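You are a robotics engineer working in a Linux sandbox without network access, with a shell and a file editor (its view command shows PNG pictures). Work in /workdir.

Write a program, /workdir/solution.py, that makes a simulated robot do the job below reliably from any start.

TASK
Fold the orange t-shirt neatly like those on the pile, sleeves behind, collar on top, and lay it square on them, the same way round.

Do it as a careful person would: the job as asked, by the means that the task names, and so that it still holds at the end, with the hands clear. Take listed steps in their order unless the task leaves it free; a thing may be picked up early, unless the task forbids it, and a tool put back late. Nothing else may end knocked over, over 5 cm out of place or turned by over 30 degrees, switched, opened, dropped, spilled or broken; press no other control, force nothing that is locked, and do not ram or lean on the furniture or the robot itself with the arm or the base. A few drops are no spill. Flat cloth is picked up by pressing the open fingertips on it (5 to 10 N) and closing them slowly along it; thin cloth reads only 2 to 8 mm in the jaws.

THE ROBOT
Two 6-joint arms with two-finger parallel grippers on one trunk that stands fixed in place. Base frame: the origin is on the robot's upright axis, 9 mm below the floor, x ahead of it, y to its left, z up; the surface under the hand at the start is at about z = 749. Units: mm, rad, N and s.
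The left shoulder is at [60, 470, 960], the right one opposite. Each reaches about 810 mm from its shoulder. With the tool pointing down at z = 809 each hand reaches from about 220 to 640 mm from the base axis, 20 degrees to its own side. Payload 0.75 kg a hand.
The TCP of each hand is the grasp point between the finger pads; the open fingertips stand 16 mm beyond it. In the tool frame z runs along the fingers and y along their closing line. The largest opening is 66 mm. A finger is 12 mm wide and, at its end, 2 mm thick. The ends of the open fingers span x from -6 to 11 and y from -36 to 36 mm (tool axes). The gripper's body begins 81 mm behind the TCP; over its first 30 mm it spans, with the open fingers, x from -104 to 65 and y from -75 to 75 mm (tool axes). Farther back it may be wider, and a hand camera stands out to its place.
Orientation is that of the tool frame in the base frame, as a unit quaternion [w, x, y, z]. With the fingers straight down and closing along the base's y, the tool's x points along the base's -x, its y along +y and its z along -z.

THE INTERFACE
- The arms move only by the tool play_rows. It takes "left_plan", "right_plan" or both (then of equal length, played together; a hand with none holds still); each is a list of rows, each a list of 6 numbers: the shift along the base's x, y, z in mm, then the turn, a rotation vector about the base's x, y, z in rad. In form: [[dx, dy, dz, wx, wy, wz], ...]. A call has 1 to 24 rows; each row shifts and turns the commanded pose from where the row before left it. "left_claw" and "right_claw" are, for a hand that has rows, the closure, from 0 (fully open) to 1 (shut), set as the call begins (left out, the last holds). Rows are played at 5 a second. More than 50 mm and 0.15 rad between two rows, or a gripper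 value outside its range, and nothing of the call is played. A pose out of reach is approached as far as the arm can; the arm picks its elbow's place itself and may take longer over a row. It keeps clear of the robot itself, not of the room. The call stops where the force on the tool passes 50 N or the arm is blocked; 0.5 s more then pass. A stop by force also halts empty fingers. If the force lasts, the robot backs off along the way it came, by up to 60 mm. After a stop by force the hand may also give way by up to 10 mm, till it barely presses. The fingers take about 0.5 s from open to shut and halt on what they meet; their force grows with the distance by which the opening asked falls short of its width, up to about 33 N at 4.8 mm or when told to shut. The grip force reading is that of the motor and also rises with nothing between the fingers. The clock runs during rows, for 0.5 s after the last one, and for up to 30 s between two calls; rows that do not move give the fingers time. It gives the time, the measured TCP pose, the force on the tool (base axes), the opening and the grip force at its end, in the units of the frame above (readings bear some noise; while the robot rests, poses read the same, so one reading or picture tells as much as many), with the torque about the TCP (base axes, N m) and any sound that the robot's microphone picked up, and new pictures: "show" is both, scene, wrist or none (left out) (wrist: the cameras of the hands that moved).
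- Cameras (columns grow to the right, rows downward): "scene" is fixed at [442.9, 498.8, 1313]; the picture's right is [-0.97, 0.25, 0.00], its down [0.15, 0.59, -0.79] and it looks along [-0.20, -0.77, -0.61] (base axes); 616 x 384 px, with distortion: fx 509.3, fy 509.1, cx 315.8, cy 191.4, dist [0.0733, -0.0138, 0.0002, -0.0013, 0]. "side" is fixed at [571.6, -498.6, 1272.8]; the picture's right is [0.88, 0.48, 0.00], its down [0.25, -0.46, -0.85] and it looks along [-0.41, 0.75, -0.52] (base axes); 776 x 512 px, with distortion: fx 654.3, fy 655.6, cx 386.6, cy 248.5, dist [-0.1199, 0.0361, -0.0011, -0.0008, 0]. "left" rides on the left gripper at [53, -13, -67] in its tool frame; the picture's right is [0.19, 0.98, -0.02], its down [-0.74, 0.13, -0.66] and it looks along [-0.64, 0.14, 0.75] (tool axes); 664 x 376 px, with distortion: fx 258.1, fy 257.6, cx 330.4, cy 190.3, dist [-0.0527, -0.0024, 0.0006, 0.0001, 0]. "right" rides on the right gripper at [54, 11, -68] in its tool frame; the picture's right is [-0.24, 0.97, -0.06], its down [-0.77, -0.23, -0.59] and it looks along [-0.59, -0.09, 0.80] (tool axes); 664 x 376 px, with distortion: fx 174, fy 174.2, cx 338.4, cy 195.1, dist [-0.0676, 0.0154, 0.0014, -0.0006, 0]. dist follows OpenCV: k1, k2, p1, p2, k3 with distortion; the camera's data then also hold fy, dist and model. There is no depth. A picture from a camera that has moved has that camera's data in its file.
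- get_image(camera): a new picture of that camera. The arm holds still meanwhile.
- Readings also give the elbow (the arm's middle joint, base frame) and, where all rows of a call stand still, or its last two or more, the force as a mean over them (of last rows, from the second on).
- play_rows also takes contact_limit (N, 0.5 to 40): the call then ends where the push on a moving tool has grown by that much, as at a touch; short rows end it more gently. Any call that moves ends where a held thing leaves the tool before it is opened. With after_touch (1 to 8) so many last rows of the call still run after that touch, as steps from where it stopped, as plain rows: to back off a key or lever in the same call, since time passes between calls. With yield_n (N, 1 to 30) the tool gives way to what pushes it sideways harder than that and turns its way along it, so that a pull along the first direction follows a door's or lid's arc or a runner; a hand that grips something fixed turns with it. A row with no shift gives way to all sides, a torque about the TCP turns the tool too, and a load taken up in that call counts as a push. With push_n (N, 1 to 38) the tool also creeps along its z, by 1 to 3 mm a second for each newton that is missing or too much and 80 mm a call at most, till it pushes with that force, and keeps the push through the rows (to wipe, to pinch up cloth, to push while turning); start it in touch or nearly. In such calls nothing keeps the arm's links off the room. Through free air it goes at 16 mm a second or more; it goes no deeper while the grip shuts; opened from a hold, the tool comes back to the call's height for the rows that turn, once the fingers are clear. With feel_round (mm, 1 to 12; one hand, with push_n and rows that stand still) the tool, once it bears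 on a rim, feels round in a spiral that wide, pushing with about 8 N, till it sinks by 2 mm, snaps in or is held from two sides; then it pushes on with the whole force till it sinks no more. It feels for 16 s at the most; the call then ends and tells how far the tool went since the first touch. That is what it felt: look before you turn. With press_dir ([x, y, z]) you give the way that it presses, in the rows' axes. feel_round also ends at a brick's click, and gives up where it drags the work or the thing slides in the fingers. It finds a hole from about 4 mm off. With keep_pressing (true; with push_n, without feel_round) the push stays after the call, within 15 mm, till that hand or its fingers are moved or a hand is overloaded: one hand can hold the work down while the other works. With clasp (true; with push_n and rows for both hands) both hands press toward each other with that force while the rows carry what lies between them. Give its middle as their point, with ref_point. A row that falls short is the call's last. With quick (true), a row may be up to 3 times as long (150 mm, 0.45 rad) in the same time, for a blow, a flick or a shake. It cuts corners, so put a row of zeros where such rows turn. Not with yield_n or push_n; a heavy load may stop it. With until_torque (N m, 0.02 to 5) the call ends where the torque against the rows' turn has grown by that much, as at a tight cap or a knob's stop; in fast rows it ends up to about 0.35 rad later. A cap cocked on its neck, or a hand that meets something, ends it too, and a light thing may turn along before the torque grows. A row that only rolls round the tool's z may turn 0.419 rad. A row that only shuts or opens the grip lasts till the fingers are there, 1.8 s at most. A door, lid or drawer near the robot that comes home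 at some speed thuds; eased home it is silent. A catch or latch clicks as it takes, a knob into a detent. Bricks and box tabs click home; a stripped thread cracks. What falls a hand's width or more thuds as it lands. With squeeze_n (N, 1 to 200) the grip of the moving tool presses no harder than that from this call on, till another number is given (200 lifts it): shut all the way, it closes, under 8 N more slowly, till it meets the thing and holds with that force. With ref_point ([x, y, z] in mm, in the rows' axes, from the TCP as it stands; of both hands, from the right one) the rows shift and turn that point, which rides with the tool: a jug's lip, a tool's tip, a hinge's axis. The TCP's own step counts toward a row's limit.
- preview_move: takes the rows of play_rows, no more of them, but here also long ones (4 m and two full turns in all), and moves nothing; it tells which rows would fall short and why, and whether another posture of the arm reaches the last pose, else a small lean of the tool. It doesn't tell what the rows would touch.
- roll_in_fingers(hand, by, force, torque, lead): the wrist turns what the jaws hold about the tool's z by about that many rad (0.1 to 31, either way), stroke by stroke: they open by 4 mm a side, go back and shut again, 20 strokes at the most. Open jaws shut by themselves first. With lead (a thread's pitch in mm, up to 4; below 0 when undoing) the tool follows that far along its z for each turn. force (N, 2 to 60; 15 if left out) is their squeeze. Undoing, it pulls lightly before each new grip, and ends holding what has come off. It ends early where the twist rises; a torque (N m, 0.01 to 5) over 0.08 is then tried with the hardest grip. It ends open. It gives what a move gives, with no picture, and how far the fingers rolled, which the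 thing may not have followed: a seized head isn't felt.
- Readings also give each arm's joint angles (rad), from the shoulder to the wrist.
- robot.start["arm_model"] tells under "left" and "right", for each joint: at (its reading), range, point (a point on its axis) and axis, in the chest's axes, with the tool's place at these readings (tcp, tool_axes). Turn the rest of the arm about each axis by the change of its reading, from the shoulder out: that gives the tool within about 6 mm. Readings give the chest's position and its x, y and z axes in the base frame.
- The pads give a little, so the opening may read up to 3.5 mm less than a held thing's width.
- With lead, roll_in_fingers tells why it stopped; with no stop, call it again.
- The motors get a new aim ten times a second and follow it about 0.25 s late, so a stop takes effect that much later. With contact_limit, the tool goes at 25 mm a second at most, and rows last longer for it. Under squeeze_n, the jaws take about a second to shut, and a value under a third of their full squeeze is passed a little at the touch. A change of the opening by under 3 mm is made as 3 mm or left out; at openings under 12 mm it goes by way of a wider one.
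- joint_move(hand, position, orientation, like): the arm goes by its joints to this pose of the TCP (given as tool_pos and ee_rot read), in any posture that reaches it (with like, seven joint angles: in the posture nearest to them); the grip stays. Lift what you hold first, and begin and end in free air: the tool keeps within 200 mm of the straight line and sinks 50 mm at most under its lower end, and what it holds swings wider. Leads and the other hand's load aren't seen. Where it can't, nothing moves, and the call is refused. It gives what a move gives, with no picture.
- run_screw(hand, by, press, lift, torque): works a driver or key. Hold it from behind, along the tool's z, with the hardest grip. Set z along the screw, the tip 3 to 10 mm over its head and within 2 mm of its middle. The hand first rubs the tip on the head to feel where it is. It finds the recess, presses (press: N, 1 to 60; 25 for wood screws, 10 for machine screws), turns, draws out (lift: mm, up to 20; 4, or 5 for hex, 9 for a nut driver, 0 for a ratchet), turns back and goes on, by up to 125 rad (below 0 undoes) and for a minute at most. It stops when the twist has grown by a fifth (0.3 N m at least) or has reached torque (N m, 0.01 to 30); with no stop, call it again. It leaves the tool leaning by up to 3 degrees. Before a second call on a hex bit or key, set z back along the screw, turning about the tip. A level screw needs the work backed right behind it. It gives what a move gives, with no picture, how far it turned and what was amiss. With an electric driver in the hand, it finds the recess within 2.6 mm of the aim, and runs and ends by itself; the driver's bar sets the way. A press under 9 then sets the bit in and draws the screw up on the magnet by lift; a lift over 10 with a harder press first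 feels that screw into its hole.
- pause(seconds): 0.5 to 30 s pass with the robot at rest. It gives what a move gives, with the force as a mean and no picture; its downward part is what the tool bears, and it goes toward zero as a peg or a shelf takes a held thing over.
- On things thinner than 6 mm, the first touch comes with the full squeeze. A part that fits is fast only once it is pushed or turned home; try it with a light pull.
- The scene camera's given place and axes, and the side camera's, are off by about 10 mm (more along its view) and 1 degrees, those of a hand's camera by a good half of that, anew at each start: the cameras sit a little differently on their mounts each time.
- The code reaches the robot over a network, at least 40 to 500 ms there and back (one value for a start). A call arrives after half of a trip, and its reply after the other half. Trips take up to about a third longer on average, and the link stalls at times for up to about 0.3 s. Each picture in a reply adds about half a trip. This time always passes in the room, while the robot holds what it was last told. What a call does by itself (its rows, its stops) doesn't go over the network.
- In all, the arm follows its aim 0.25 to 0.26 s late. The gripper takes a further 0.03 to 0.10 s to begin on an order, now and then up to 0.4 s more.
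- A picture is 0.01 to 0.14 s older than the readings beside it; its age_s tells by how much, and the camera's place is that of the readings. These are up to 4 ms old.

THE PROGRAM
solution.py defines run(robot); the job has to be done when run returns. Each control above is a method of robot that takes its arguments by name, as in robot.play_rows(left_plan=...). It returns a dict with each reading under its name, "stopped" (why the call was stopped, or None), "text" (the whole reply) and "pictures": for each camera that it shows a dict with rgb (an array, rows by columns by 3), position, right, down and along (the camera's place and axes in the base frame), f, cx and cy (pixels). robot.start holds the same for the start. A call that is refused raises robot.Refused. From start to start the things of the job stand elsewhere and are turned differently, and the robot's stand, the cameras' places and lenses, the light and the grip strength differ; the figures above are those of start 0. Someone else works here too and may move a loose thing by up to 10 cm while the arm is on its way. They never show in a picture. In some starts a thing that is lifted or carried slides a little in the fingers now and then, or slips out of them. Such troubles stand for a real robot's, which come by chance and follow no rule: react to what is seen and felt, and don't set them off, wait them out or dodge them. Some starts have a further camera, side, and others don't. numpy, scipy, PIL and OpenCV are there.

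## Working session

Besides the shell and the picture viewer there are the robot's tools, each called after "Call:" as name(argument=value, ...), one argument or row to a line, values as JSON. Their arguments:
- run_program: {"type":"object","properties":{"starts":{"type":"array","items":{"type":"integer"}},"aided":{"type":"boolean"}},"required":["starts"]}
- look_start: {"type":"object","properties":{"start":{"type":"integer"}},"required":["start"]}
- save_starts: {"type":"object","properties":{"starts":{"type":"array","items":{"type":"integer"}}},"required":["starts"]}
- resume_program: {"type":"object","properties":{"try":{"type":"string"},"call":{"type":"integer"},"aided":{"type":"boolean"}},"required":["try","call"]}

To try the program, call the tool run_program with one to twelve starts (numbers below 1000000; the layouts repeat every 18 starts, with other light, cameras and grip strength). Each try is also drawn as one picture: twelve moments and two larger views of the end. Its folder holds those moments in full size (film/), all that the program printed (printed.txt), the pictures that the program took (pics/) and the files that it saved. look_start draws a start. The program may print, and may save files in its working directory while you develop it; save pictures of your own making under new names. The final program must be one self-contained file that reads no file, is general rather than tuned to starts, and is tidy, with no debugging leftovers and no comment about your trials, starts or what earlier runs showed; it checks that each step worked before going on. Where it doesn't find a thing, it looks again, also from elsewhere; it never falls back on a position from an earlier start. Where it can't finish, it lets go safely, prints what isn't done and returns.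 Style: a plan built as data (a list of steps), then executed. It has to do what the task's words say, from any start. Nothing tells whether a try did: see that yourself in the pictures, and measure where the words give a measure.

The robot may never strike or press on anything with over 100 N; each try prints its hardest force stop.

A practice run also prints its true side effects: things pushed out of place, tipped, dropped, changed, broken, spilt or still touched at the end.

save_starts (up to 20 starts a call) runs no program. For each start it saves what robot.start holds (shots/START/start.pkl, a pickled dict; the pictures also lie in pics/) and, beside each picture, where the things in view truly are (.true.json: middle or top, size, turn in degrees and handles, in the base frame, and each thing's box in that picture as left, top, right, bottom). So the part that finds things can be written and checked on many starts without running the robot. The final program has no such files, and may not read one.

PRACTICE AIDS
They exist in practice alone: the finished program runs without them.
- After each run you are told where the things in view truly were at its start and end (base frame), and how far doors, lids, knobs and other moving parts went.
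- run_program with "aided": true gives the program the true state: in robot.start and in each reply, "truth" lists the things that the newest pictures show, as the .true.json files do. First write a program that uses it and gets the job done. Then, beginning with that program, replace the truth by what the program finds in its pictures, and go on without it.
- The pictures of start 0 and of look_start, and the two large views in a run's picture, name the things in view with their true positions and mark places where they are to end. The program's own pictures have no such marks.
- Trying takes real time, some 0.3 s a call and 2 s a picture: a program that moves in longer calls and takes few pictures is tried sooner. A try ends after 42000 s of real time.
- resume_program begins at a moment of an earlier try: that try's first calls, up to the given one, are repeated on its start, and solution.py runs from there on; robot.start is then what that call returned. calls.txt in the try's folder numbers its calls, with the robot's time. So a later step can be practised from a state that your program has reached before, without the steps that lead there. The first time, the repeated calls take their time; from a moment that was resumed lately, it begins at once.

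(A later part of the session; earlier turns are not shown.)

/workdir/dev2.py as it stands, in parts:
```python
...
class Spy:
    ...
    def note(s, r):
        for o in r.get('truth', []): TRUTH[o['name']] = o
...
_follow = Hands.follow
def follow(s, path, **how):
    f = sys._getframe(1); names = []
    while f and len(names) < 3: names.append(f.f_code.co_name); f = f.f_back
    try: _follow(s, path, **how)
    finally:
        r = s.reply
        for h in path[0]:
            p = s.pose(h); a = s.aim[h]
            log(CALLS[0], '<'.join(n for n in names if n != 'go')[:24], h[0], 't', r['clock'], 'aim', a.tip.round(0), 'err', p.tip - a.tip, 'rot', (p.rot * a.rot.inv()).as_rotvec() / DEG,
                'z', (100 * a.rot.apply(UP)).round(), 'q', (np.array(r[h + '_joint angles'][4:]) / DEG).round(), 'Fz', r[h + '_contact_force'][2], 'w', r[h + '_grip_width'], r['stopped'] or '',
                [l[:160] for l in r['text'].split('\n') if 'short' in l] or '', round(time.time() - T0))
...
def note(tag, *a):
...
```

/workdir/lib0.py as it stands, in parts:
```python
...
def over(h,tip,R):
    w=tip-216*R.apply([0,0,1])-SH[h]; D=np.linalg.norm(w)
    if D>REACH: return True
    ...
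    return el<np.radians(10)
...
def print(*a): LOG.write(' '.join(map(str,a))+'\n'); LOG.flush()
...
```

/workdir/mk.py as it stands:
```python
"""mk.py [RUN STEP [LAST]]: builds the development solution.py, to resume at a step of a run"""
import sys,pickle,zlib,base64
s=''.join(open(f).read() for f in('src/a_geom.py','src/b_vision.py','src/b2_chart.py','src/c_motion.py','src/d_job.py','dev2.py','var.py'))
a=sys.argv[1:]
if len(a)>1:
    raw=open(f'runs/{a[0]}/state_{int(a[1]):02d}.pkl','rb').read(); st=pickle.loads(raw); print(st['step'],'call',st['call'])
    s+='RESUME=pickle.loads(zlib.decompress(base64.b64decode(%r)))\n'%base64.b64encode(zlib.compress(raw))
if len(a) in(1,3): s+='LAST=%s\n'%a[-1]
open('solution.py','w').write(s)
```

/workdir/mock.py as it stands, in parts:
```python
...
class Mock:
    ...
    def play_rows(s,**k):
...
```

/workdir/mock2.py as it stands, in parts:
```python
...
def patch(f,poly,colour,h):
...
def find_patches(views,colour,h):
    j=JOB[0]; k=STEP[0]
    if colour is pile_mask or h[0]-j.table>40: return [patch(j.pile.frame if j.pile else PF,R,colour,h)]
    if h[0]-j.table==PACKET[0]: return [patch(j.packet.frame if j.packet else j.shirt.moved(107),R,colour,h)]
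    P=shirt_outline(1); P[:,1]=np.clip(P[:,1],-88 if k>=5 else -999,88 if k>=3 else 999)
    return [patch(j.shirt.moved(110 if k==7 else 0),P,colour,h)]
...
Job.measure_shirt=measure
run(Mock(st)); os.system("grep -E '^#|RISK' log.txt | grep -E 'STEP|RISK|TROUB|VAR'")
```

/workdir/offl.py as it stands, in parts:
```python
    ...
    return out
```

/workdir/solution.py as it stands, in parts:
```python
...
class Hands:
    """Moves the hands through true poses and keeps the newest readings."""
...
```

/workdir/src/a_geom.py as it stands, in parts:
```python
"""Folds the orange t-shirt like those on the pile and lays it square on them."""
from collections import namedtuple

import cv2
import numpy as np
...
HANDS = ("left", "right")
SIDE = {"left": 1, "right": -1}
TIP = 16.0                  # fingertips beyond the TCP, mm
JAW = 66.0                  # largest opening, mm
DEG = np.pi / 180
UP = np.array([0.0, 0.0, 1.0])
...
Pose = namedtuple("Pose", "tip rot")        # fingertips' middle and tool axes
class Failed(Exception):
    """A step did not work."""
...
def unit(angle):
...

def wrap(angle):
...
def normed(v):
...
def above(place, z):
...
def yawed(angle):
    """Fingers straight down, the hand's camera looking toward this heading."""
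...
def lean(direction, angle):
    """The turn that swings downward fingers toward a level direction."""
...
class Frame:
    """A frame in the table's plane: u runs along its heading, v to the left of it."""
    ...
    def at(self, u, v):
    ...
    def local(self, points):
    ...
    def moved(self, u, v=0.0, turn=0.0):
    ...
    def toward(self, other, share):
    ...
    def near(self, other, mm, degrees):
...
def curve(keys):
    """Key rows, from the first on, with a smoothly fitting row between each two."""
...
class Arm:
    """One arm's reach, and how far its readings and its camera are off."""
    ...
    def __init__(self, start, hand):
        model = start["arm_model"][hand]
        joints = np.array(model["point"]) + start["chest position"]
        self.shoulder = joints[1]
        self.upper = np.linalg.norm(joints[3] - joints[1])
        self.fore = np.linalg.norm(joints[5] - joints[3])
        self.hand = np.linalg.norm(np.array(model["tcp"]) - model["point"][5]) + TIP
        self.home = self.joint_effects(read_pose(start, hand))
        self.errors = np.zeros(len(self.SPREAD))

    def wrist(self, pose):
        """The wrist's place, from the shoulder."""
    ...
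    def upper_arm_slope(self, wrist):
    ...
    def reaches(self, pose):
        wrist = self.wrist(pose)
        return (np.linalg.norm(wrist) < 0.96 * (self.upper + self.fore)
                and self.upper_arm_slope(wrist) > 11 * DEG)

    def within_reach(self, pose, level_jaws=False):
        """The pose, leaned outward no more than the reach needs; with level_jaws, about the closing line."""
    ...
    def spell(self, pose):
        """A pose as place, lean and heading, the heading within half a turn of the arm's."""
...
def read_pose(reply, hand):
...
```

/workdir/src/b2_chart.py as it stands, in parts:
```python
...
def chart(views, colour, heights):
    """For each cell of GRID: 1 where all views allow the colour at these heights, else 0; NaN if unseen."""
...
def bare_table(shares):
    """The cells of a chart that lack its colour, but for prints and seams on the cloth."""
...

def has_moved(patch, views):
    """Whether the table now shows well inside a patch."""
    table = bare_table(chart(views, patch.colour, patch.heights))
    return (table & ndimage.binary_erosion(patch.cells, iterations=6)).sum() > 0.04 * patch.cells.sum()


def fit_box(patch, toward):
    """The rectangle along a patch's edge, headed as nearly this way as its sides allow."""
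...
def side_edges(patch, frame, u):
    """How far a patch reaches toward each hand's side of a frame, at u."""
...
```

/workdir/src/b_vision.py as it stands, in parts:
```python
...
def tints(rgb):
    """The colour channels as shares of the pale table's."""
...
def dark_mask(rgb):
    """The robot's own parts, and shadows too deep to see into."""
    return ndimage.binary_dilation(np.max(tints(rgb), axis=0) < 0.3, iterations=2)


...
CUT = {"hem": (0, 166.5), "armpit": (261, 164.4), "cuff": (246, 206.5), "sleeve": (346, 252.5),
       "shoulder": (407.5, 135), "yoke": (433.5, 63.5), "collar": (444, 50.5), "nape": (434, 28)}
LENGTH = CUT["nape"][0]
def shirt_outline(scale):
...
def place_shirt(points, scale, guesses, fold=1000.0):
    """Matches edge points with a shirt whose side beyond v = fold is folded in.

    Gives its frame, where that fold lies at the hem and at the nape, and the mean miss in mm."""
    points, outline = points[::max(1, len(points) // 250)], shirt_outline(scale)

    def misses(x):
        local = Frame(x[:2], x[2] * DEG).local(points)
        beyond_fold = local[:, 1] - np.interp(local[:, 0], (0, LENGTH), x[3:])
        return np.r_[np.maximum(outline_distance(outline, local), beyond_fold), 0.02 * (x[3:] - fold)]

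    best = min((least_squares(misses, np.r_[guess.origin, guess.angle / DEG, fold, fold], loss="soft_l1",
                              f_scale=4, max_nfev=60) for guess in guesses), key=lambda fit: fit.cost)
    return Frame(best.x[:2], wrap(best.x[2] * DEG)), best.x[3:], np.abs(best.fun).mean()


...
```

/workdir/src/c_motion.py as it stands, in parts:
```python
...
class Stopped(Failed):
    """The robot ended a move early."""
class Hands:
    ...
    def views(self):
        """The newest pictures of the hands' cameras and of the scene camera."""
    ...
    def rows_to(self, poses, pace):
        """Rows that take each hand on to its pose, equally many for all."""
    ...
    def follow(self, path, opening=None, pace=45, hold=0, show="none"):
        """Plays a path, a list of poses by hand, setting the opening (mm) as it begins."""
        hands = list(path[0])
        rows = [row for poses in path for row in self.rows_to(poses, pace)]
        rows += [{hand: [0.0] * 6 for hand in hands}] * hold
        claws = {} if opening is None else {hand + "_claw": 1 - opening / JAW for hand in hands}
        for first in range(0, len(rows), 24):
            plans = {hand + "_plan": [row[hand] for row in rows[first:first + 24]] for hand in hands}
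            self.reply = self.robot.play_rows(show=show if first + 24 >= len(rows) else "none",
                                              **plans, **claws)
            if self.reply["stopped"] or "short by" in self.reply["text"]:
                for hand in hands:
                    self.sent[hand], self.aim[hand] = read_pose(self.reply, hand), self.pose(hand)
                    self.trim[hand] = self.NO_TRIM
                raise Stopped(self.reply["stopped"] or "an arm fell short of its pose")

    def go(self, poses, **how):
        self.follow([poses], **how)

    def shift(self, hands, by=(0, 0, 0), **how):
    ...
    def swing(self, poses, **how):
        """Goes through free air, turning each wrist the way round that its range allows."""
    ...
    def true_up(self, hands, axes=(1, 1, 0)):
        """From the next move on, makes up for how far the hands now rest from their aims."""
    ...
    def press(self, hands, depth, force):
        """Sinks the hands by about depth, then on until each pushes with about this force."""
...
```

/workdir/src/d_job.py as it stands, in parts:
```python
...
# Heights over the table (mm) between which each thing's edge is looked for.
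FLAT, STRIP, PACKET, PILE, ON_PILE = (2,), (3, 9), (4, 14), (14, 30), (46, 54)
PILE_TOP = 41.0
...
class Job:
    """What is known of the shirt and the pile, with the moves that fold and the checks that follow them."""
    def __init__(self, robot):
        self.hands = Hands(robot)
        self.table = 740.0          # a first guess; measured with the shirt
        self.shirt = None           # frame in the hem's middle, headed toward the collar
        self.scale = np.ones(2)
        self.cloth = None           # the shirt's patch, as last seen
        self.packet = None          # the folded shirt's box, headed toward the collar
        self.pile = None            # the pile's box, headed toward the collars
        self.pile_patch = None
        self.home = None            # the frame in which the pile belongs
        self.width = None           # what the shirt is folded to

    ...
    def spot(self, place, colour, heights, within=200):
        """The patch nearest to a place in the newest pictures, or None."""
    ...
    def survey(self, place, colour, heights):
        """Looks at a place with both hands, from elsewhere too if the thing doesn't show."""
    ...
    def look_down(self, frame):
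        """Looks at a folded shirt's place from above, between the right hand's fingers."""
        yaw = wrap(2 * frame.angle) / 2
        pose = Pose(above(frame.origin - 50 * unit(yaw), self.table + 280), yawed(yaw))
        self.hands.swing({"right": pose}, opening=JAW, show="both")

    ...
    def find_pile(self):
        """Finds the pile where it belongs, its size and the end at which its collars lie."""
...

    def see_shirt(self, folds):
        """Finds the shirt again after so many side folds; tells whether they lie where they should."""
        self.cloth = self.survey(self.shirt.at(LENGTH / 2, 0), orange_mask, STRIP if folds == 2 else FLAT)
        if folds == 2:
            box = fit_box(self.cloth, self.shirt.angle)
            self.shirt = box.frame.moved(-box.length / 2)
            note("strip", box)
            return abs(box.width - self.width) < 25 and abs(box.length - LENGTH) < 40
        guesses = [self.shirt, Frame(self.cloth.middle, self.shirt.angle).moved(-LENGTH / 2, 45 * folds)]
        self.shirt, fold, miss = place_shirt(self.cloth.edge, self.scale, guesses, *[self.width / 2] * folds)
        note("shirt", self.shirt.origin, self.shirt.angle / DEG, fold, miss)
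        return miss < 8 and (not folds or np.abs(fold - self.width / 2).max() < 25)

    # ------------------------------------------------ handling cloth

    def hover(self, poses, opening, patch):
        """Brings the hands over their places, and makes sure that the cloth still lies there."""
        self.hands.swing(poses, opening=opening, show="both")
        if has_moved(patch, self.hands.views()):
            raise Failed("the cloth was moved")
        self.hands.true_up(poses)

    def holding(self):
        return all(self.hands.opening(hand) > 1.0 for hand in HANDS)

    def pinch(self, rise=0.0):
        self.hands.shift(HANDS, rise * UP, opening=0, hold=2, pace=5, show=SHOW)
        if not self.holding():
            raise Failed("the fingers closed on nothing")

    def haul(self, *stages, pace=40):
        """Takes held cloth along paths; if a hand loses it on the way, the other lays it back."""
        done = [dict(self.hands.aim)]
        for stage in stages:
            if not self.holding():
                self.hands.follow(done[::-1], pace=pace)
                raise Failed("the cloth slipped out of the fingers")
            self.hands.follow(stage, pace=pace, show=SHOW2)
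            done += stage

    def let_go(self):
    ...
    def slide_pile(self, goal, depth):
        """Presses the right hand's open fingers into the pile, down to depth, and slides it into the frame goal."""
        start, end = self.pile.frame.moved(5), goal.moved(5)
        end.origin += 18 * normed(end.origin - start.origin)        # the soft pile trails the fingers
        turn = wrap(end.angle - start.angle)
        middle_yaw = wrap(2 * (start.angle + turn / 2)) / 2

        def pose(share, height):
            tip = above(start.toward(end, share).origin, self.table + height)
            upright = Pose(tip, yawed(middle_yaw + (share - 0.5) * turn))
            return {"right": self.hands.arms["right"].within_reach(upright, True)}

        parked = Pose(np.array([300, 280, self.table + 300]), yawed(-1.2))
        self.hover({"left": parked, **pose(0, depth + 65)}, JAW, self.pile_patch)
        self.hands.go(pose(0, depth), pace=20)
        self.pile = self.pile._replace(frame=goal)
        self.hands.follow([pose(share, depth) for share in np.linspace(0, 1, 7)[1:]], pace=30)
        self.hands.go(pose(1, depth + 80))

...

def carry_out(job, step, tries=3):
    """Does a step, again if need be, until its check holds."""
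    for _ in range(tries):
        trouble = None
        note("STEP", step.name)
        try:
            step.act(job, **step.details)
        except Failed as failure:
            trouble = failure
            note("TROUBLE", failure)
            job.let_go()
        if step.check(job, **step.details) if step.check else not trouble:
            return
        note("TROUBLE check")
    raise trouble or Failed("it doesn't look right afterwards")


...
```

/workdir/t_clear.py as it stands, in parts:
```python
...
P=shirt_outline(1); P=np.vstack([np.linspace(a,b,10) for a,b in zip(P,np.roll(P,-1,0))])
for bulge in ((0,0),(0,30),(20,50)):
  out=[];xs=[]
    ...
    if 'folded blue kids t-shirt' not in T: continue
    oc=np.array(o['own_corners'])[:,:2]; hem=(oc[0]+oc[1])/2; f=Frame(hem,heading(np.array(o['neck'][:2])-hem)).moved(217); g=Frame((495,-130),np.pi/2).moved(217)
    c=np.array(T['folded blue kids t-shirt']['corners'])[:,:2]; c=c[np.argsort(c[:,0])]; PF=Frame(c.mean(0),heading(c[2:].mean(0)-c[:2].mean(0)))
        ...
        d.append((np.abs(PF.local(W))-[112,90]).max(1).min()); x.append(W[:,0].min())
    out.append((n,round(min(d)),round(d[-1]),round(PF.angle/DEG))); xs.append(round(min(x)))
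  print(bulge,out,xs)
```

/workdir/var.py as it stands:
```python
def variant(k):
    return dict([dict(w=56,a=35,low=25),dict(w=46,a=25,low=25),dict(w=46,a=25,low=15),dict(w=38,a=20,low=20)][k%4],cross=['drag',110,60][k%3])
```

View /workdir/v/m.png

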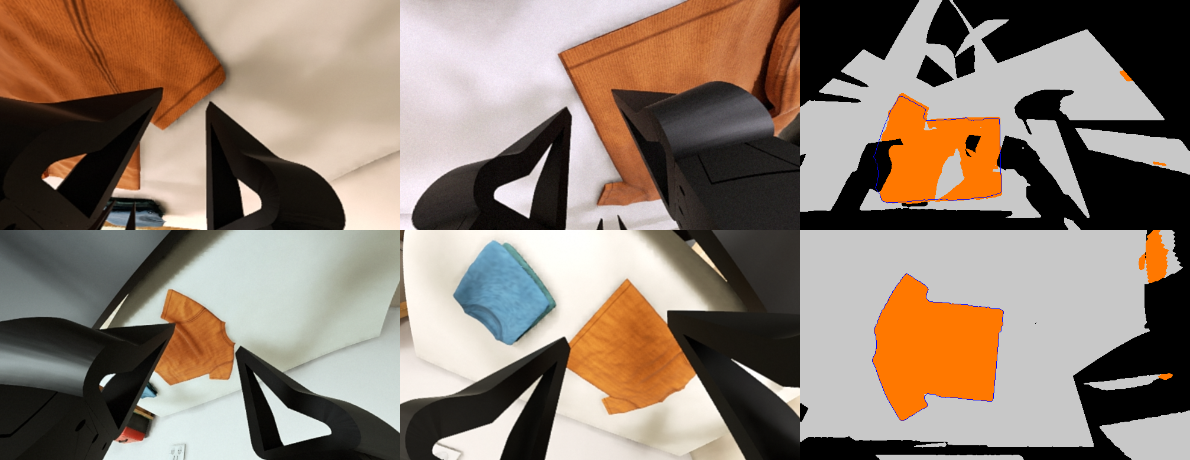

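```bash
cd /workdir && cp -r src old/src3 && python - <<'E'
import re
def sub(f,a,b,n=1):
    s=open(f).read(); assert a in s,(f,a); open(f,'w').write(s.replace(a,b) if n==0 else s.replace(a,b,n))
sub('src/b_vision.py','''    """The robot's own parts, and shadows too deep to see into."""
    return ndimage.binary_dilation(np.max(tints(rgb), axis=0) < 0.3, iterations=2)''','''    """The robot's own parts with the gleams on them, and shadows too deep to see into."""
    dark = (np.max(tints(rgb), axis=0) < 0.3).astype(np.uint8)
    dark = cv2.morphologyEx(dark, cv2.MORPH_CLOSE, cv2.getStructuringElement(cv2.MORPH_ELLIPSE, (45, 45)))
    return ndimage.binary_dilation(dark, iterations=2)''')
sub('src/b_vision.py','whose side beyond v = fold','whose side beyond v = -fold')
sub('src/b_vision.py','beyond_fold = local[:, 1] -','beyond_fold = -local[:, 1] -')
sub('src/b2_chart.py','''    """Whether the table now shows well inside a patch."""
    table = bare_table(chart(views, patch.colour, patch.heights))''','''    """Whether the table now shows well inside a patch, in every view that sees the place."""
    table = bare_table(np.fmax.reduce([chart([view], patch.colour, patch.heights) for view in views]))''')
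s=open('src/d_job.py').read()
head=s[:s.index('    def see_shirt(self')]
head=head.replace('FLAT, STRIP, PACKET, PILE, ON_PILE = (2,), (3, 9), (4, 14), (14, 30), (46, 54)','FLAT, STRIP, PILE, ON_PILE = (2,), (3, 9), (14, 30), (43, 50)')
head=head.replace("        self.packet = None          # the folded shirt's box, headed toward the collar\n","")
tail='''    def see_shirt(self, folds):
        """Finds the shirt again after so many side folds; gives its width below the sleeves."""
        self.cloth = self.survey(self.shirt.at(LENGTH / 2, 0), orange_mask, STRIP if folds == 2 else FLAT)
        if folds == 2:
            box = fit_box(self.cloth, self.shirt.angle)
            note("strip", box, [self.between_edges(box.frame, u)[1] * 2 // 1 for u in (-180, -90, 0, 90, 160)])
            if box.width < self.width + 45:
                self.shirt = box.frame.moved(-box.length / 2)
                return box.width
        folds = min(folds, 1)
        guesses = [self.shirt, Frame(self.cloth.middle, self.shirt.angle).moved(-LENGTH / 2, -45 * folds)]
        self.shirt, fold, miss = place_shirt(self.cloth.edge, self.scale, guesses, *[self.width / 2] * folds)
        note("shirt", self.shirt.origin, self.shirt.angle / DEG, fold, miss)
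        return 2 * max(self.between_edges(self.shirt, u)[1] for u in (50, 200))

    # ------------------------------------------------ handling cloth

    def hover(self, poses, opening, patch):
        """Brings the hands over their places, and makes sure that the cloth still lies there."""
        self.hands.swing(poses, opening=opening, show="both")
        if has_moved(patch, self.hands.views()):
            raise Failed("the cloth was moved")
        self.hands.true_up(poses)

    def holding(self):
        return all(self.hands.opening(hand) > 1.0 for hand in HANDS)

    def pinch(self, rise=0.0):
        self.hands.shift(HANDS, rise * UP, opening=0, hold=2, pace=5, show=SHOW)
        if not self.holding():
            raise Failed("the fingers closed on nothing")

    def haul(self, *stages, pace=40):
        """Takes held cloth along paths; if a hand loses it on the way, the other lays it back."""
        done = [dict(self.hands.aim)]
        for stage in stages:
            if not self.holding():
                self.hands.follow(done[::-1], pace=pace)
                raise Failed("the cloth slipped out of the fingers")
            self.hands.follow(stage, pace=pace, show=SHOW2)
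            done += stage

    def let_go(self):
        """Opens the hands a little and lifts those that are near the table."""
        for hand in HANDS:
            with suppress(Stopped):
                self.hands.shift([hand], opening=max(24, self.hands.opening(hand)), hold=1)
        for hand, aim in list(self.hands.aim.items()):
            with suppress(Stopped):
                self.hands.shift([hand], max(0, self.table + 130 - aim.tip[2]) * UP, pace=30)

    def at_sides(self, frame, u, height, v, skew, tilt, roll):
        """Both hands at u and v to either side, leaning inward by tilt and ahead by skew, rolled (deg)."""
        poses = {}
        for hand, side in SIDE.items():
            inward = frame.angle - side * (90 - skew) * DEG
            poses[hand] = Pose(above(frame.at(u, side * v), self.table + height),
                               lean(unit(inward), tilt * DEG) * yawed(inward + side * roll * DEG))
        return poses

    def level(self, poses):
        """The poses leaned into reach so that both fingertips of a hand stay equally high."""
        return {hand: self.hands.arms[hand].within_reach(pose, True) for hand, pose in poses.items()}

    def between_edges(self, frame, u):
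        """The frame midway between the cloth's side edges at u, and how far they lie from it."""
        edges = side_edges(self.cloth, frame, u)
        return frame.moved(u, (edges["left"] - edges["right"]) / 2), (edges["left"] + edges["right"]) / 2

    # ------------------------------------------------ the side folds

    def slide_shirt(self, folds, goal, presses, yaws, bulge=(0, 0)):
        """Presses on the shirt with both hands and slides it, kept taut, into the frame goal."""
        start, end = self.shirt.moved(LENGTH / 2), goal.moved(LENGTH / 2)
        apart = normed(np.subtract(presses["left"], presses["right"]))

        def poses(share, heights):
            frame = start.toward(end, share)
            frame = Frame(frame.origin + np.sin(np.pi * share) * np.array(bulge), frame.angle).moved(-LENGTH / 2)
            turn, spread = wrap(frame.angle - end.angle), VAR["spread"] * share ** 0.4 * apart
            return self.level({hand: Pose(above(frame.at(*presses[hand] + side * spread), heights[hand]),
                                          yawed(yaws[hand] * DEG + turn)) for hand, side in SIDE.items()})

        self.hover(poses(0, dict.fromkeys(HANDS, self.table + 60)), 40, self.cloth)
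        self.hands.press(HANDS, 62 - 3 * folds, 6)
        heights = {hand: self.hands.aim[hand].tip[2] for hand in HANDS}
        stages = 6 + int(abs(wrap(end.angle - start.angle)) / 0.16)
        self.shirt = goal
        self.hands.follow([poses(share, heights) for share in np.linspace(0, 1, stages + 1)[1:]])
        self.hands.shift(HANDS, 70 * UP)

    def shirt_slid(self, folds, goal, **_):
        self.see_shirt(folds)
        return self.shirt.moved(LENGTH / 2).near(goal.moved(LENGTH / 2), 40, 12)

    def fold_side(self, side):
        """Pinches the hem's corner and the cuff on one side and lays them over onto the back."""
        opening, bite = 46, 25
        shirt, out = self.shirt, side * unit(self.shirt.angle + np.pi / 2)
        edges = {"left": self.scale * (50, 166), "right": self.scale * (315, 238)}
        yaws = {"left": shirt.angle, "right": shirt.angle + np.pi}
        drawn = shirt.moved(0, side * opening / 2)      # the closing fingers draw the shirt outward

        def poses(turn, height, tilt=0.0, inward=0.0):
            result = {}
            for hand, (u, v) in edges.items():
                radius = v - bite - self.width / 2 - VAR["loop"]
                place = drawn.at(u, side * (v - bite - radius * (1 - np.cos(turn)) - inward))
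                result[hand] = Pose(above(place, self.table + height + 0.8 * radius * np.sin(turn)),
                                    lean(out, tilt * DEG) * yawed(yaws[hand]))
            return result

        self.hover(self.level(poses(0, 40)), opening, self.cloth)
        self.hands.press(HANDS, 46, 9)
        self.pinch(1)
        arc = [poses(np.pi * t, 5 + 10 * t, 30 * max(0, 2 * t - 1)) for t in np.linspace(0, 1, 13)[1:]]
        self.shirt = drawn
        self.haul(arc[:4], arc[4:])
        self.hands.shift(HANDS, opening=20, hold=1)
        self.hands.follow([poses(np.pi, 25, 25, 30), poses(np.pi, 80, 15, 45)], pace=20)

    def side_folded(self, side):
        if side < 0:
            return self.see_shirt(1) < CUT["hem"][1] + self.width / 2 + 35
        return self.see_shirt(2) < self.width + 35

    # ------------------------------------------------ the pile

    def slide_pile(self, goal, depth):
        """Presses the right hand's open fingers into the pile, down to depth, and slides it into the frame goal."""
        start, end = self.pile.frame.moved(5), goal.moved(5)
        end.origin += 18 * normed(end.origin - start.origin)        # the soft pile trails the fingers
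        turn = wrap(end.angle - start.angle)
        middle_yaw = wrap(2 * (start.angle + turn / 2)) / 2
        swerve = 0.45 * max(0, end.local(start.origin)[0]) * end.axes[0]        # round the shirt's collar

        def pose(share, height):
            tip = above(start.toward(end, share).origin - np.sin(np.pi * share) * swerve, self.table + height)
            return self.level({"right": Pose(tip, yawed(middle_yaw + (share - 0.5) * turn))})

        parked = Pose(np.array([300, 280, self.table + 300]), yawed(-1.2))
        self.hover({"left": parked, **pose(0, depth + 75)}, JAW, self.pile_patch)
        self.hands.go(pose(0, depth), pace=20, show=SHOW2)
        self.pile = self.pile._replace(frame=goal)
        self.hands.follow([pose(share, depth) for share in np.linspace(0, 1, 9)[1:]], pace=30, show=SHOW2)
        self.hands.go(pose(1, depth + 90))

    def pile_goal(self):
        """Where the pile lies in line with the folded strip, collar to collar."""
        return self.shirt.moved(LENGTH + 20 + self.pile.length / 2, turn=np.pi)

    def fetch_pile(self):
        if self.pile.frame is self.home:
            self.find_pile()
        self.slide_pile(self.pile_goal(), 28)

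    def pile_fetched(self):
        if self.pile.frame is self.home:
            return False
        self.look_down(self.pile.frame)
        self.pile_patch = (self.spot(self.pile.frame.origin, pile_mask, PILE)
                           or self.survey(self.pile.frame.origin, pile_mask, PILE))
        self.pile = fit_box(self.pile_patch, self.pile.frame.angle)
        note("fetched", self.pile, self.pile_goal().local(self.pile.frame.origin), wrap(self.pile.frame.angle - self.pile_goal().angle) / DEG)
        return self.pile.frame.near(self.pile_goal(), 35, 15)

    def fold_onto_pile(self):
        """Draws the strip by its shoulders up onto the pile, as far as its hem, and lays the upper half back over."""
        strip, grip, opening = fit_box(self.cloth, self.shirt.angle + np.pi), 34, 44
        lane, half = self.between_edges(strip.frame, grip - strip.length / 2)
        self.hover(self.level(self.at_sides(lane, 0, 40, half + 12 - opening / 2, 2, 12, -90)), opening, self.cloth)
        self.hands.press(HANDS, 38, 7)
        self.pinch(-4)
        v, edge, hang = half - 8, self.pile.frame.moved(self.pile.length / 2), VAR["hang"]
        top, back = PILE_TOP + hang, hang + grip - strip.length - 50
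        rows = curve([(0, 8, v, 2, 12, -90), (0, 70, v, 5, 18, -70), (-15, 140, v, 5, 28, -45),
                      (-70, top - 40, v, 5, 34, -20)])
        ahead = edge.local(lane.origin)[0]
        lift = [self.at_sides(lane.toward(edge.moved(ahead), (k / 5) ** 2), *row) for k, row in enumerate(rows)]
        self.haul(lift[:2], lift[2:], [self.at_sides(edge, back / 2, top, v, 0, 34, 0)], pace=30)
        self.hands.go(self.at_sides(edge, back, top, v, -5, 34, 25), pace=25, show="both")
        along, across = edge.local(self.spot(self.pile.frame.origin, orange_mask, (PILE_TOP,), 400).edge).T
        hem = np.median(along[(along > -60) & (np.abs(across) < 60)])
        note("hem", hem)
        pull = min(0, -8 - hem)
        back, end = back + pull, hem + pull + 16 - grip
        lay = [self.at_sides(edge, u, PILE_TOP + height, *rest) for u, height, *rest in curve(
            [(back, hang, v, -5, 34, 25), (end - 195, 195, v, 0, 34, 20), (end - 140, 168, v, 8, 34, 20),
             (end - 90, 128, v, 12, 34, 30), (end - 35, 72, v, 16, 36, 55), (end + 6, 24, v, 20, 38, 85)])]
        self.haul([self.at_sides(edge, back, top, v, -5, 34, 25)], lay[:5], lay[5:], pace=30)
        self.hands.shift(HANDS, opening=20, hold=1)
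        self.hands.follow([self.at_sides(edge, end + 6, PILE_TOP + 32, v + 34, 20, 38, 85),
                           self.at_sides(edge, end, PILE_TOP + 95, v + 55, 20, 38, 85)], pace=25)

    def see_stack(self):
        """The box of the folded shirt on the pile."""
        self.look_down(self.pile.frame)
        self.pile_patch = (self.spot(self.pile.frame.origin, orange_mask, ON_PILE)
                           or self.survey(self.pile.frame.origin, orange_mask, ON_PILE))
        return fit_box(self.pile_patch, self.pile.frame.angle)

    def folded_on_pile(self):
        packet = self.see_stack()
        note("stacked", packet, self.pile.frame.local(packet.frame.origin), wrap(packet.frame.angle - self.pile.frame.angle) / DEG)
        return True

    def return_pile(self):
        self.slide_pile(self.home, VAR["deep"])

    def pile_returned(self):
        self.pile = self.see_stack()
        note("returned", self.pile, self.home.local(self.pile.frame.origin), wrap(self.pile.frame.angle - self.home.angle) / DEG)
        return True or self.pile.frame.near(self.home, 28, 15)


# ---------------------------------------------------------------- the plan

Step = namedtuple("Step", "name act check details", defaults=(None, {}))


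def make_plan():
    return [
        Step("measure the shirt", Job.measure_shirt),
        Step("measure the pile", Job.find_pile),
        Step("turn the shirt crosswise", Job.slide_shirt, Job.shirt_slid,
             dict(folds=0, goal=Frame((555, 340), -101 * DEG), bulge=(0, 40),
                  presses={"left": (110, 110), "right": (275, -140)}, yaws={"left": -70, "right": 20})),
        Step("fold in the near side", Job.fold_side, Job.side_folded, dict(side=-1)),
        Step("draw the shirt nearer", Job.slide_shirt, Job.shirt_slid,
             dict(folds=1, goal=Frame((495, 300), -120 * DEG),
                  presses={"left": (70, -55), "right": (350, -55)}, yaws={"left": -90, "right": 50})),
        Step("fold in the far side", Job.fold_side, Job.side_folded, dict(side=1)),
        Step("make room for the pile", Job.slide_shirt, Job.shirt_slid,
             dict(folds=2, goal=Frame((780, 245), -140 * DEG),
                  presses={"left": (120, -20), "right": (360, 40)}, yaws={"left": -45, "right": 40})),
        Step("slide the pile within reach of both hands", Job.fetch_pile, Job.pile_fetched),
        Step("fold the shirt in half on the pile", Job.fold_onto_pile, Job.folded_on_pile),
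        Step("slide the pile back to its place", Job.return_pile, Job.pile_returned),
    ]


'''+s[s.index('def carry_out'):]
open('src/d_job.py','w').write(head+tail)
sub('src/d_job.py','''        self.hands.swing({"right": pose}, opening=JAW, show="both")''','''        parked = Pose(np.array([300, 280, self.table + 300]), yawed(-1.2))
        self.hands.swing({"left": parked, "right": pose}, opening=JAW, show="both")''')
sub('src/a_geom.py','from collections import namedtuple\n','from collections import namedtuple\nfrom contextlib import suppress\n')
open('var.py','w').write('''def variant(k):
    return dict(spread=[6,12][k%2],loop=[6,3][k//2%2],hang=[215,240,215][k%3],deep=[30,22,14][k//4%3])
''')
s=open('mock2.py').read()
a=s.index("    if h[0]-j.table==PACKET"); b=s.index("def has_moved")
open('mock2.py','w').write(s[:a]+"    P=shirt_outline(1); P[:,1]=np.clip(P[:,1],-88 if k>=3 else -999,88 if k>=5 else 999)\n    return [patch(j.shirt,P,colour,h)]\n"+s[b:])
open('ed.py','w').write('''def sub(f,a,b):
    f={'a':'src/a_geom.py','b':'src/b_vision.py','b2':'src/b2_chart.py','c':'src/c_motion.py','d':'src/d_job.py'}.get(f,f)
    s=open(f).read(); assert s.count(a)==1,(f,s.count(a),a); open(f,'w').write(s.replace(a,b))
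''')
E
cat mock.py | head -30; python mk.py; for n in 0 15 16; do python mock2.py $n | cut -c1-110; done; sed -i 's/g=Frame((495,-130),np.pi\/2)/g=Frame((555,340),-101*DEG)/; s/((0,0),(0,30),(20,50))/((0,0),(0,40),(20,60))/; s/out.append((n,round(min(d)),round(d\[-1\]),round(PF.angle\/DEG)))/out.append(round(min(d)))/' t_clear.py; python t_clear.py
```

```text
"""Kinematic stand-in for the robot: finds plain coding errors before a slow run."""
import pickle,numpy as np,sys,os
from scipy.spatial.transform import Rotation as Rot
class Mock:
    class Refused(Exception): pass
    def __init__(s,st): s.start=st; s.r=dict(st)
    def get_image(s,camera): return {'pictures':{camera:s.start['pictures'][camera]}}
    def play_rows(s,**k):
        r=dict(s.r); r['stopped']=None; r['text']=''
        for h in('left','right'):
            if h+'_plan' not in k: continue
            assert 1<=len(k[h+'_plan'])<=24
            q=r[h+'_ee_rot']; R=Rot.from_quat(list(q[1:])+[q[0]]); p=np.array(r[h+'_tool_pos'])
            for row in k[h+'_plan']:
                assert np.linalg.norm(row[:3])<50 and np.linalg.norm(row[3:])<.15
                p=p+row[:3]; R=Rot.from_rotvec(row[3:])*R
            q=R.as_quat(); r[h+'_ee_rot']=[q[3],*q[:3]]; r[h+'_tool_pos']=p.tolist(); n=len(k[h+'_plan'])
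            r[h+'_contact_force']=[0,0,round(max(0,float(755-(p+16*R.apply([0,0,1]))[2])),1)]
            if h+'_claw' in k: assert 0<=k[h+'_claw']<=1; r[h+'_grip_width']=max(3,66*(1-k[h+'_claw']))
        r['clock']=round(r['clock']+.7+n*.2,1); s.r=r; return r
if __name__=='__main__':
    st=pickle.load(open('runs/005_start2/cal.pkl','rb'))[0][0]; src=open('solution.py').read(); os.makedirs('/tmp/mock',exist_ok=True); os.chdir('/tmp/mock')
    g={}; exec(compile(src,'/workdir/solution.py','exec'),g); g['run'](Mock(st))
# VAR {'layout': 0, 'spread': 6, 'loop': 6, 'hang': 215, 'deep': 30}
# STEP measure the shirt @0 t0
# STEP measure the pile @0 t0
# STEP turn the shirt crosswise @2 t4
# STEP fold in the near side @7 t18
   RISK right [493.  31. 789.] [ 14.  51. -34.] True 37.7
   RISK right [497.  30. 765.] [ 15.  49. -34.] True 41.6
   RISK right [526.  25. 775.] [ 11.  47. -34.] True 42.7
# STEP draw the shirt nearer @15 t33
# STEP fold in the far side @21 t43
   RISK left [612. 175. 790.] [41. 67. 72.] True 18.5
   RISK left [611. 176. 766.] [ 0. 62. 92.] True 12.1
   RISK right [538. -88. 781.] [  0.  67. -21.] True 8.9
   RISK left [607. 178. 776.] [ 0. 64. 92.] True 11.0
   RISK left [600. 182. 784.] [ 0. 67. 92.] True 9.1
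   RISK left [592. 187. 791.] [ 0. 70. 92.] True 7.2
# STEP make room for the pile @29 t58
# STEP slide the pile within reach of both hands @35 t70
# STEP fold the shirt in half on the pile @42 t84
   RISK right [523. -72. 790.] [ 13.  69. 175.] True 0.0
   RISK right [523. -72. 752.] [ 13.  65. 174.] True 0.0
   RISK right [523. -72. 747.] [ 13.  64. 174.] True 0.0
   RISK right [523. -72. 743.] [ 13.  64. 174.] True 0.0
   RISK right [524. -74. 788.] [  14.   68. -174.] True 8.3
   RISK left [344.  28. 823.] [  57.   25. -168.] True 0.0
# STEP slide the pile back to its place @56 t113
The orange shirt lies folded on the pile.
# VAR {'layout': 15, 'spread': 12, 'loop': 3, 'hang': 215, 'deep': 30}
# STEP measure the shirt @0 t0
# STEP measure the pile @0 t0
# STEP turn the shirt crosswise @2 t5
   RISK right [558.  22. 748.] [ 25.  36. -85.] True 35.6
   RISK right [543.  20. 748.] [ 33.  42. -86.] True 25.6
   RISK right [528.  20. 748.] [ 39.  47. -86.] True 15.7
   RISK right [512.  21. 748.] [ 44.  52. -86.] True 5.6
# STEP fold in the near side @8 t20
   RISK right [499.  30. 789.] [ 14.  52. -34.] True 37.9
   RISK right [503.  29. 765.] [ 15.  50. -34.] True 41.7
   RISK right [532.  23. 775.] [ 10.  45. -34.] True 44.3
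# STEP draw the shirt nearer @16 t34
# STEP fold in the far side @22 t45
   RISK left [612. 175. 790.] [41. 67. 72.] True 18.5
   RISK left [611. 176. 766.] [-0. 62. 92.] True 12.1
   RISK right [538. -88. 781.] [ -0.  67. -21.] True 8.9
   RISK left [606. 178. 777.] [ 0. 64. 92.] True 11.0
   RISK left [600. 182. 786.] [-0. 67. 92.] True 9.2
   RISK left [591. 188. 793.] [ 0. 72. 92.] True 6.0
# STEP make room for the pile @30 t60
# STEP slide the pile within reach of both hands @36 t72
# STEP fold the shirt in half on the pile @43 t86
   RISK right [523. -72. 790.] [ 13.  69. 175.] True 0.0
   RISK right [523. -72. 752.] [ 13.  65. 174.] True 0.0
   RISK right [523. -72. 748.] [ 13.  64. 174.] True 0.0
   RISK right [523. -72. 744.] [ 13.  64. 174.] True 0.0
   RISK right [524. -74. 788.] [  14.   68. -174.] True 8.3
   RISK left [344.  28. 823.] [  57.   25. -168.] True 0.0
# STEP slide the pile back to its place @57 t115
The orange shirt lies folded on the pile.
# VAR {'layout': 16, 'spread': 6, 'loop': 6, 'hang': 240, 'deep': 22}
# STEP measure the shirt @0 t0
# STEP measure the pile @0 t0
# STEP turn the shirt crosswise @2 t4
# STEP fold in the near side @7 t18
   RISK right [493.  31. 789.] [ 14.  51. -34.] True 37.7
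   RISK right [497.  30. 765.] [ 15.  49. -34.] True 41.6
   RISK right [526.  25. 775.] [ 11.  47. -34.] True 42.6
# STEP draw the shirt nearer @15 t32
# STEP fold in the far side @21 t43
   RISK left [612. 175. 790.] [41. 67. 72.] True 18.5
   RISK left [611. 176. 766.] [ 0. 62. 92.] True 12.1
   RISK right [538. -88. 780.] [  0.  67. -21.] True 8.9
   RISK left [607. 178. 775.] [-0. 64. 92.] True 11.0
   RISK left [600. 182. 784.] [ 0. 67. 92.] True 9.1
   RISK left [592. 187. 791.] [ 0. 70. 92.] True 7.1
# STEP make room for the pile @29 t58
# STEP slide the pile within reach of both hands @35 t70
# STEP fold the shirt in half on the pile @42 t85
   RISK right [523. -72. 790.] [ 13.  69. 175.] True 0.0
   RISK right [523. -72. 752.] [ 13.  65. 174.] True 0.0
   RISK right [523. -72. 747.] [ 13.  64. 174.] True 0.0
   RISK right [523. -72. 743.] [ 13.  64. 174.] True 0.0
   RISK right [524. -74. 788.] [  14.   68. -174.] True 8.3
   RISK left [344.  28. 823.] [  57.   25. -169.] True 0.0
# STEP slide the pile back to its place @56 t114
The orange shirt lies folded on the pile.
(0, 0) [142, 51, 36, 59, 94, 44, 89, 81, 103, 25, 79, 30, 137, 47, 60, 117, 106] [170, 179, 179, 182, 164, 198, 175, 172, 224, 190, 189, 215, 217, 219, 231, 187, 188]
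(0, 40) [143, 67, 54, 64, 112, 68, 120, 96, 136, 54, 80, 54, 137, 72, 64, 118, 106] [170, 179, 179, 182, 164, 198, 175, 172, 224, 190, 189, 215, 217, 219, 231, 187, 188]
(20, 60) [143, 81, 65, 64, 114, 81, 126, 103, 150, 68, 80, 60, 137, 78, 64, 118, 106] [183, 183, 190, 195, 175, 214, 186, 186, 241, 202, 202, 233, 217, 235, 241, 198, 190]
```

```bash
cd /workdir && python - <<'E'
from ed import sub
sub('d','Frame((555, 340), -101 * DEG), bulge=(0, 40)','Frame((572, 312), -105 * DEG), bulge=(20, 50)')
sub('d','half + 12 - opening / 2, 2, 12, -90','half + 12 - opening / 2, 2, 12, -78')
sub('d','[(0, 8, v, 2, 12, -90), (0, 70, v, 5, 18, -70), (-15, 140, v, 5, 28, -45),','[(0, 8, v, 2, 12, -78), (0, 70, v, 5, 18, -55), (-15, 140, v, 5, 28, -35),')
sub('d','(end - 140, 168, v, 8, 34, 20),','(end - 140, 168, v, 2, 34, 20),')
sub('d','(end - 90, 128, v, 12, 34, 30), (end - 35, 72, v, 16, 36, 55), (end + 6, 24, v, 20, 38, 85)','(end - 90, 128, v, 4, 34, 30), (end - 35, 72, v, 6, 36, 55), (end + 6, 24, v, 8, 38, 85)')
sub('d','v + 34, 20, 38, 85','v + 34, 8, 38, 85'); sub('d','v + 55, 20, 38, 85','v + 55, 8, 30, 85')
from util import start
print(start(0)['arm_model']['right']['range'])
s=open('mock2.py').read()
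s=s.replace("run(Mock(st));","""REC=[]; _r=Hands.rows_to
def rec(s,poses,pace):
    rows=_r(s,poses,pace); REC.extend((STEP[0],h,[round(float(x),3) for x in np.r_[s.sent[h].tip,s.sent[h].rot.as_quat()]]) for h in poses); return rows
Hands.rows_to=rec
run(Mock(st)); pickle.dump(REC,open('rec.pkl','wb'));""")
open('mock2.py','w').write(s)
open('mkprev.py','w').write('''import pickle
R=[r for r in pickle.load(open('/tmp/mock/rec.pkl','rb')) if r[2][0]<360]
open('solution.py','w').write(open('src/a_geom.py').read()+"R=%r\\n"%R+"""
def run(robot):
    for step,h,x in R:
        a=read_pose(robot.start,h); b=Pose(np.array(x[:3]),Rot.from_quat(x[3:])); arm=Arm(robot.start,h)
        P=[a]+[Pose(above(y[:2],max(y[2],950)),Rot.from_rotvec(y[3:6])*yawed(y[6])) for y in np.linspace(arm.spell(a),arm.spell(b),4)[1:]]+[b]
        rows=[np.r_[q.tip-p.tip-TIP*(q.rot.apply(UP)-p.rot.apply(UP)),(q.rot*p.rot.inv()).as_rotvec()].tolist() for p,q in zip(P,P[1:])]
        o='left' if h=='right' else 'right'
        t=robot.preview_move(**{h+'_plan':[[0.]*6]+rows,o+'_plan':[[50,SIDE[o]*350,0,0,0,0]]+[[0.]*6]*4})['text']
        if 'short' in t or 'body' in t: print(step,h,np.round(x[:3]),t[:150])
    print(len(R),t)
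""")
''')
E
python mk.py; python mock2.py 0 | grep RISK | cut -c1-110; python mkprev.py
```

```text
[[-3.05433, 3.05433], [-1.81514, 1.22173], [0.0, 0.0], [0.03491, 3.10669], [-3.05433, 3.05433], [-1.8326, 2.19911], [-3.05433, 3.05433]]
   RISK right [489.   8. 789.] [ 16.  58. -33.] True 30.9
   RISK right [493.   7. 765.] [ 18.  58. -34.] True 33.1
   RISK right [522.  -1. 775.] [ 14.  52. -34.] True 36.0
   RISK left [612. 175. 790.] [41. 67. 72.] True 18.5
   RISK left [611. 176. 766.] [ 0. 62. 92.] True 12.1
   RISK right [538. -88. 781.] [  0.  67. -21.] True 8.9
   RISK left [607. 178. 776.] [ 0. 64. 92.] True 11.0
   RISK left [600. 182. 784.] [ 0. 67. 92.] True 9.1
   RISK left [592. 187. 791.] [ 0. 70. 92.] True 7.2
   RISK right [523. -72. 790.] [  11.   69. -171.] True 0.0
   RISK right [523. -72. 752.] [  11.   65. -172.] True 0.0
   RISK right [523. -72. 747.] [  11.   65. -172.] True 0.0
   RISK right [523. -72. 743.] [  11.   64. -172.] True 0.0
   RISK right [524. -74. 788.] [  14.   68. -159.] True 8.3
```

Call:
run_program(
  starts=[0],
  aided=true,
)

```text
start 0: the program ran to its end; ended at 14 s after 137 calls; force stops 0; side effects: none; picture: runs/021_start0/film.png
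truly, at the start (base frame, mm): orange t-shirt middle [426.0, 54.0, 751.0], its own corners (two of the hem, then the upper outer ends) [[197.0, -117.0, 751.0], [191.0, 216.0, 751.0], [535.0, 309.0, 752.0], [545.0, -196.0, 752.0]], the middle of its top edge [628.0, 58.0, 751.0], 100% lying open; folded blue kids t-shirt middle [365.0, -447.0, 779.0]; folded teal kids t-shirt middle [362.0, -439.0, 759.0]
truly, at the end (base frame, mm): orange t-shirt middle [426.0, 54.0, 751.0], its own corners (two of the hem, then the upper outer ends) [[197.0, -117.0, 751.0], [191.0, 216.0, 751.0], [535.0, 309.0, 752.0], [545.0, -196.0, 752.0]], the middle of its top edge [628.0, 58.0, 751.0], 100% lying open; folded blue kids t-shirt middle [365.0, -447.0, 779.0]; folded teal kids t-shirt middle [362.0, -439.0, 759.0]
3 right [263.  70. 792.] right hand would fall short: row 4 (row 4: the arm is stretched; short by 8.0 mm and 0.052 rad; another posture of the arm reaches the last pose)
3 right [263.  70. 746.] right hand would fall short: row 4 (row 4: the arm is stretched; short by 9.0 mm and 0.052 rad; another posture of the arm reaches the last pose)
3 right [263.  70. 747.] right hand would fall short: row 4 (row 4: the arm is stretched; short by 9.0 mm and 0.052 rad; another posture of the arm reaches the last pose)
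3 right [267.  69. 782.] right hand would fall short: row 4 (row 4: the arm is stretched; short by 9.0 mm and 0.052 rad; another posture of the arm reaches the last pose)
3 right [278.  66. 806.] right hand would fall short: row 4 (row 4: the arm is stretched; short by 11.0 mm and 0.07 rad; another posture of the arm reaches the last pose)
3 right [296.  61. 827.] right hand would fall short: row 4 (row 4: the arm is stretched; short by 7.0 mm and 0.035 rad; no clear posture reaches the last pose from here; it d
3 right [320.  54. 843.] right hand would fall short: row 4 (row 4: the arm is stretched; short by 4.0 mm and 0.017 rad; no clear posture reaches the last pose from here; it d
5 right [311.  45. 777.] right hand would fall short: row 4 (row 4: the arm is stretched; short by 5.0 mm and 0.035 rad; another posture of the arm reaches the last pose)
5 right [297.  52. 832.] right hand would fall short: row 4 (row 4: the arm is stretched; short by 3.0 mm and 0.017 rad; another posture of the arm reaches the last pose)
137 every row is in reach
```

```bash
cd /workdir && python - <<'E'
from offl import *
st=start(0); A={h:Arm(st,h) for h in HANDS}; m=st['arm_model']['right']; print(np.round(m['point']).tolist(),np.round(m['tcp']))
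for step,h,x in pickle.load(open('/tmp/mock/rec.pkl','rb')):
    p=Pose(np.array(x[:3]),Rot.from_quat(x[3:])); w=A[h].wrist(p)
    if x[0]<360 and np.linalg.norm(w)>563: print(step,h[0],np.round(x[:3]),round(np.linalg.norm(w)),(w+A[h].shoulder).round(),round(A[h].upper_arm_slope(w)/DEG),end=' | ')
E
grep -h 'short' runs/020_*/log.txt | grep -v '^#' | sed -E 's/ t [0-9.]+//; s/ rot \[[^]]*\]//; s/ +/ /g' | cut -c1-260 | head -4
```

```text
[[60.0, -470.0, -48.0], [60.0, -470.0, 0.0], [60.0, -470.0, 0.0], [148.0, -357.0, 270.0], [271.0, -199.0, 262.0], [333.0, -120.0, 259.0], [332.0, -122.0, 154.0]] [ 330. -124.   59.]
3 r [263.  70. 792.] 578 [ 263.   69. 1008.] 22 | 3 r [263.  70. 746.] 576 [263.  69. 962.] 18 | 3 r [263.  70. 747.] 576 [263.  69. 963.] 18 | 3 r [267.  69. 782.] 578 [267.  68. 998.] 21 | 3 r [278.  66. 806.] 581 [ 278.   65. 1022.] 22 | 3 r [296.  61. 827.] 581 [ 294.   55. 1043.] 25 | 3 r [320.  54. 843.] 581 [ 314.   43. 1058.] 26 | 3 r [348.  47. 853.] 576 [ 335.   24. 1067.] 29 | 4 r [ 340.  -98. 1050.] 566 [ 342.  -86. 1266.] 53 | 5 r [350.  21. 813.] 577 [ 285.   58. 1016.] 23 | 5 r [340.  27. 791.] 579 [260.  73. 986.] 20 | 5 r [337.  29. 768.] 578 [242.  79. 955.] 17 | 5 r [337.  29. 768.] 578 [242.  79. 955.] 17 | 5 r [311.  45. 777.] 581 [231.  85. 974.] 18 | 5 r [297.  52. 832.] 581 [ 246.   74. 1041.] 24 | 8 l [ 194. -143. 1008.] 564 [ 125.  -43. 1186.] 45 | 18 press<fold_side l aim [264. 207. 750.] err [0. 0. 0.] z [ -1. -1. -100.] q [ -0. 28. -40.] Fz 2.6 w 38.0 ["left hand out of reach, approached as far as the arm can: row 3 (row 3: the arm would meet the robot's body; short by 16.0 mm and 0.0 rad)"] 351
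18 press<fold_side r aim [319. -64. 737.] err [0. 0. 0.] z [ -1. 1. -100.] q [ -1. 52. -31.] Fz 7.5 w 37.8 ["left hand out of reach, approached as far as the arm can: row 3 (row 3: the arm would meet the robot's body; short by 16.0 mm and 0.0 rad)"] 351
23 press<fold_side l aim [262. 214. 749.] err [0. 0. 0.] z [ 1. 1. -100.] q [ -3. 28. -39.] Fz 2.5 w 38.0 ["left hand out of reach, approached as far as the arm can: row 2 (row 2: the arm would meet the robot's body; short by 7.0 mm and 0.0 rad)"] 410
23 press<fold_side r aim [314. -59. 740.] err [0. 0. 0.] z [ -0. -1. -100.] q [ -2. 54. -30.] Fz 2.1 w 38.0 ["left hand out of reach, approached as far as the arm can: row 2 (row 2: the arm would meet the robot's body; short by 7.0 mm and 0.0 rad)"] 410
```

```bash
cd /workdir && python - <<'E'
from ed import sub
sub('d','Frame((572, 312), -105 * DEG)','Frame((592, 305), -105 * DEG)')
sub('d','"left": (110, 110)','"left": (100, 95)')
sub('d','2, 12, -78)), opening','2, 12, -70)), opening'); sub('d','[(0, 8, v, 2, 12, -78), (0, 70, v, 5, 18, -55)','[(0, 8, v, 2, 12, -70), (0, 70, v, 5, 18, -50)')
sub('a','0.96 * (self.upper','0.95 * (self.upper')
sub('a','from collections import namedtuple\n','import re\nfrom collections import namedtuple\n')
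s=open('src/c_motion.py').read(); a=s.index('        rows = [row for poses in path'); b=s.index('    def go(self')
open('src/c_motion.py','w').write(s[:a]+'''        rows = [(k, row) for k, poses in enumerate(path) for row in self.rows_to(poses, pace)]
        rows += [(len(path), {hand: [0.0] * 6 for hand in hands})] * hold
        claws = {} if opening is None else {hand + "_claw": 1 - opening / JAW for hand in hands}
        for first in range(0, len(rows), 24):
            plans = {hand + "_plan": [row[hand] for _, row in rows[first:first + 24]] for hand in hands}
            last = first + 24 >= len(rows)
            self.reply = self.robot.play_rows(show=show if last else "none", **plans, **claws)
            short = re.search(r"row (\\d+): [^()]*short by ([\\d.]+) mm", self.reply["text"])
            if self.reply["stopped"] or short:
                for hand in hands:
                    self.sent[hand], self.aim[hand] = read_pose(self.reply, hand), self.pose(hand)
                    self.trim[hand] = self.NO_TRIM
                if self.reply["stopped"] or float(short[2]) > 25:
                    raise Stopped(self.reply["stopped"] or "an arm can't reach its pose")
                note("TROUBLE short", short[0])
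                rest = path[rows[first + int(short[1]) - 1][0] + 1:]
                if rest or not last:
                    self.follow(rest or [{hand: self.aim[hand] for hand in hands}], opening, pace, hold, show)
                return

'''+s[b:])
sub('dev2.py','def follow(s, path, **how):','def follow(s, path, *args, **how):'); sub('dev2.py','try: _follow(s, path, **how)','try: _follow(s, path, *args, **how)')
E
python mk.py; python mock2.py 15 | grep -v '^#' | cut -c1-110 | tail -22 | awk 'NR%3==1'
```

```text
   RISK right [563.  22. 748.] [ 20.  31. -83.] True 42.9
   RISK right [531.  20. 748.] [ 38.  42. -85.] True 17.4
   RISK left [517. 273. 765.] [-3. 92. 83.] True 9.3
   RISK right [547.  -9. 775.] [ 12.  44. -34.] True 42.5
   RISK right [538. -88. 781.] [ -0.  65. -21.] True 10.0
   RISK left [591. 188. 793.] [ 0. 67. 92.] True 8.5
The orange shirt lies folded on the pile.
```

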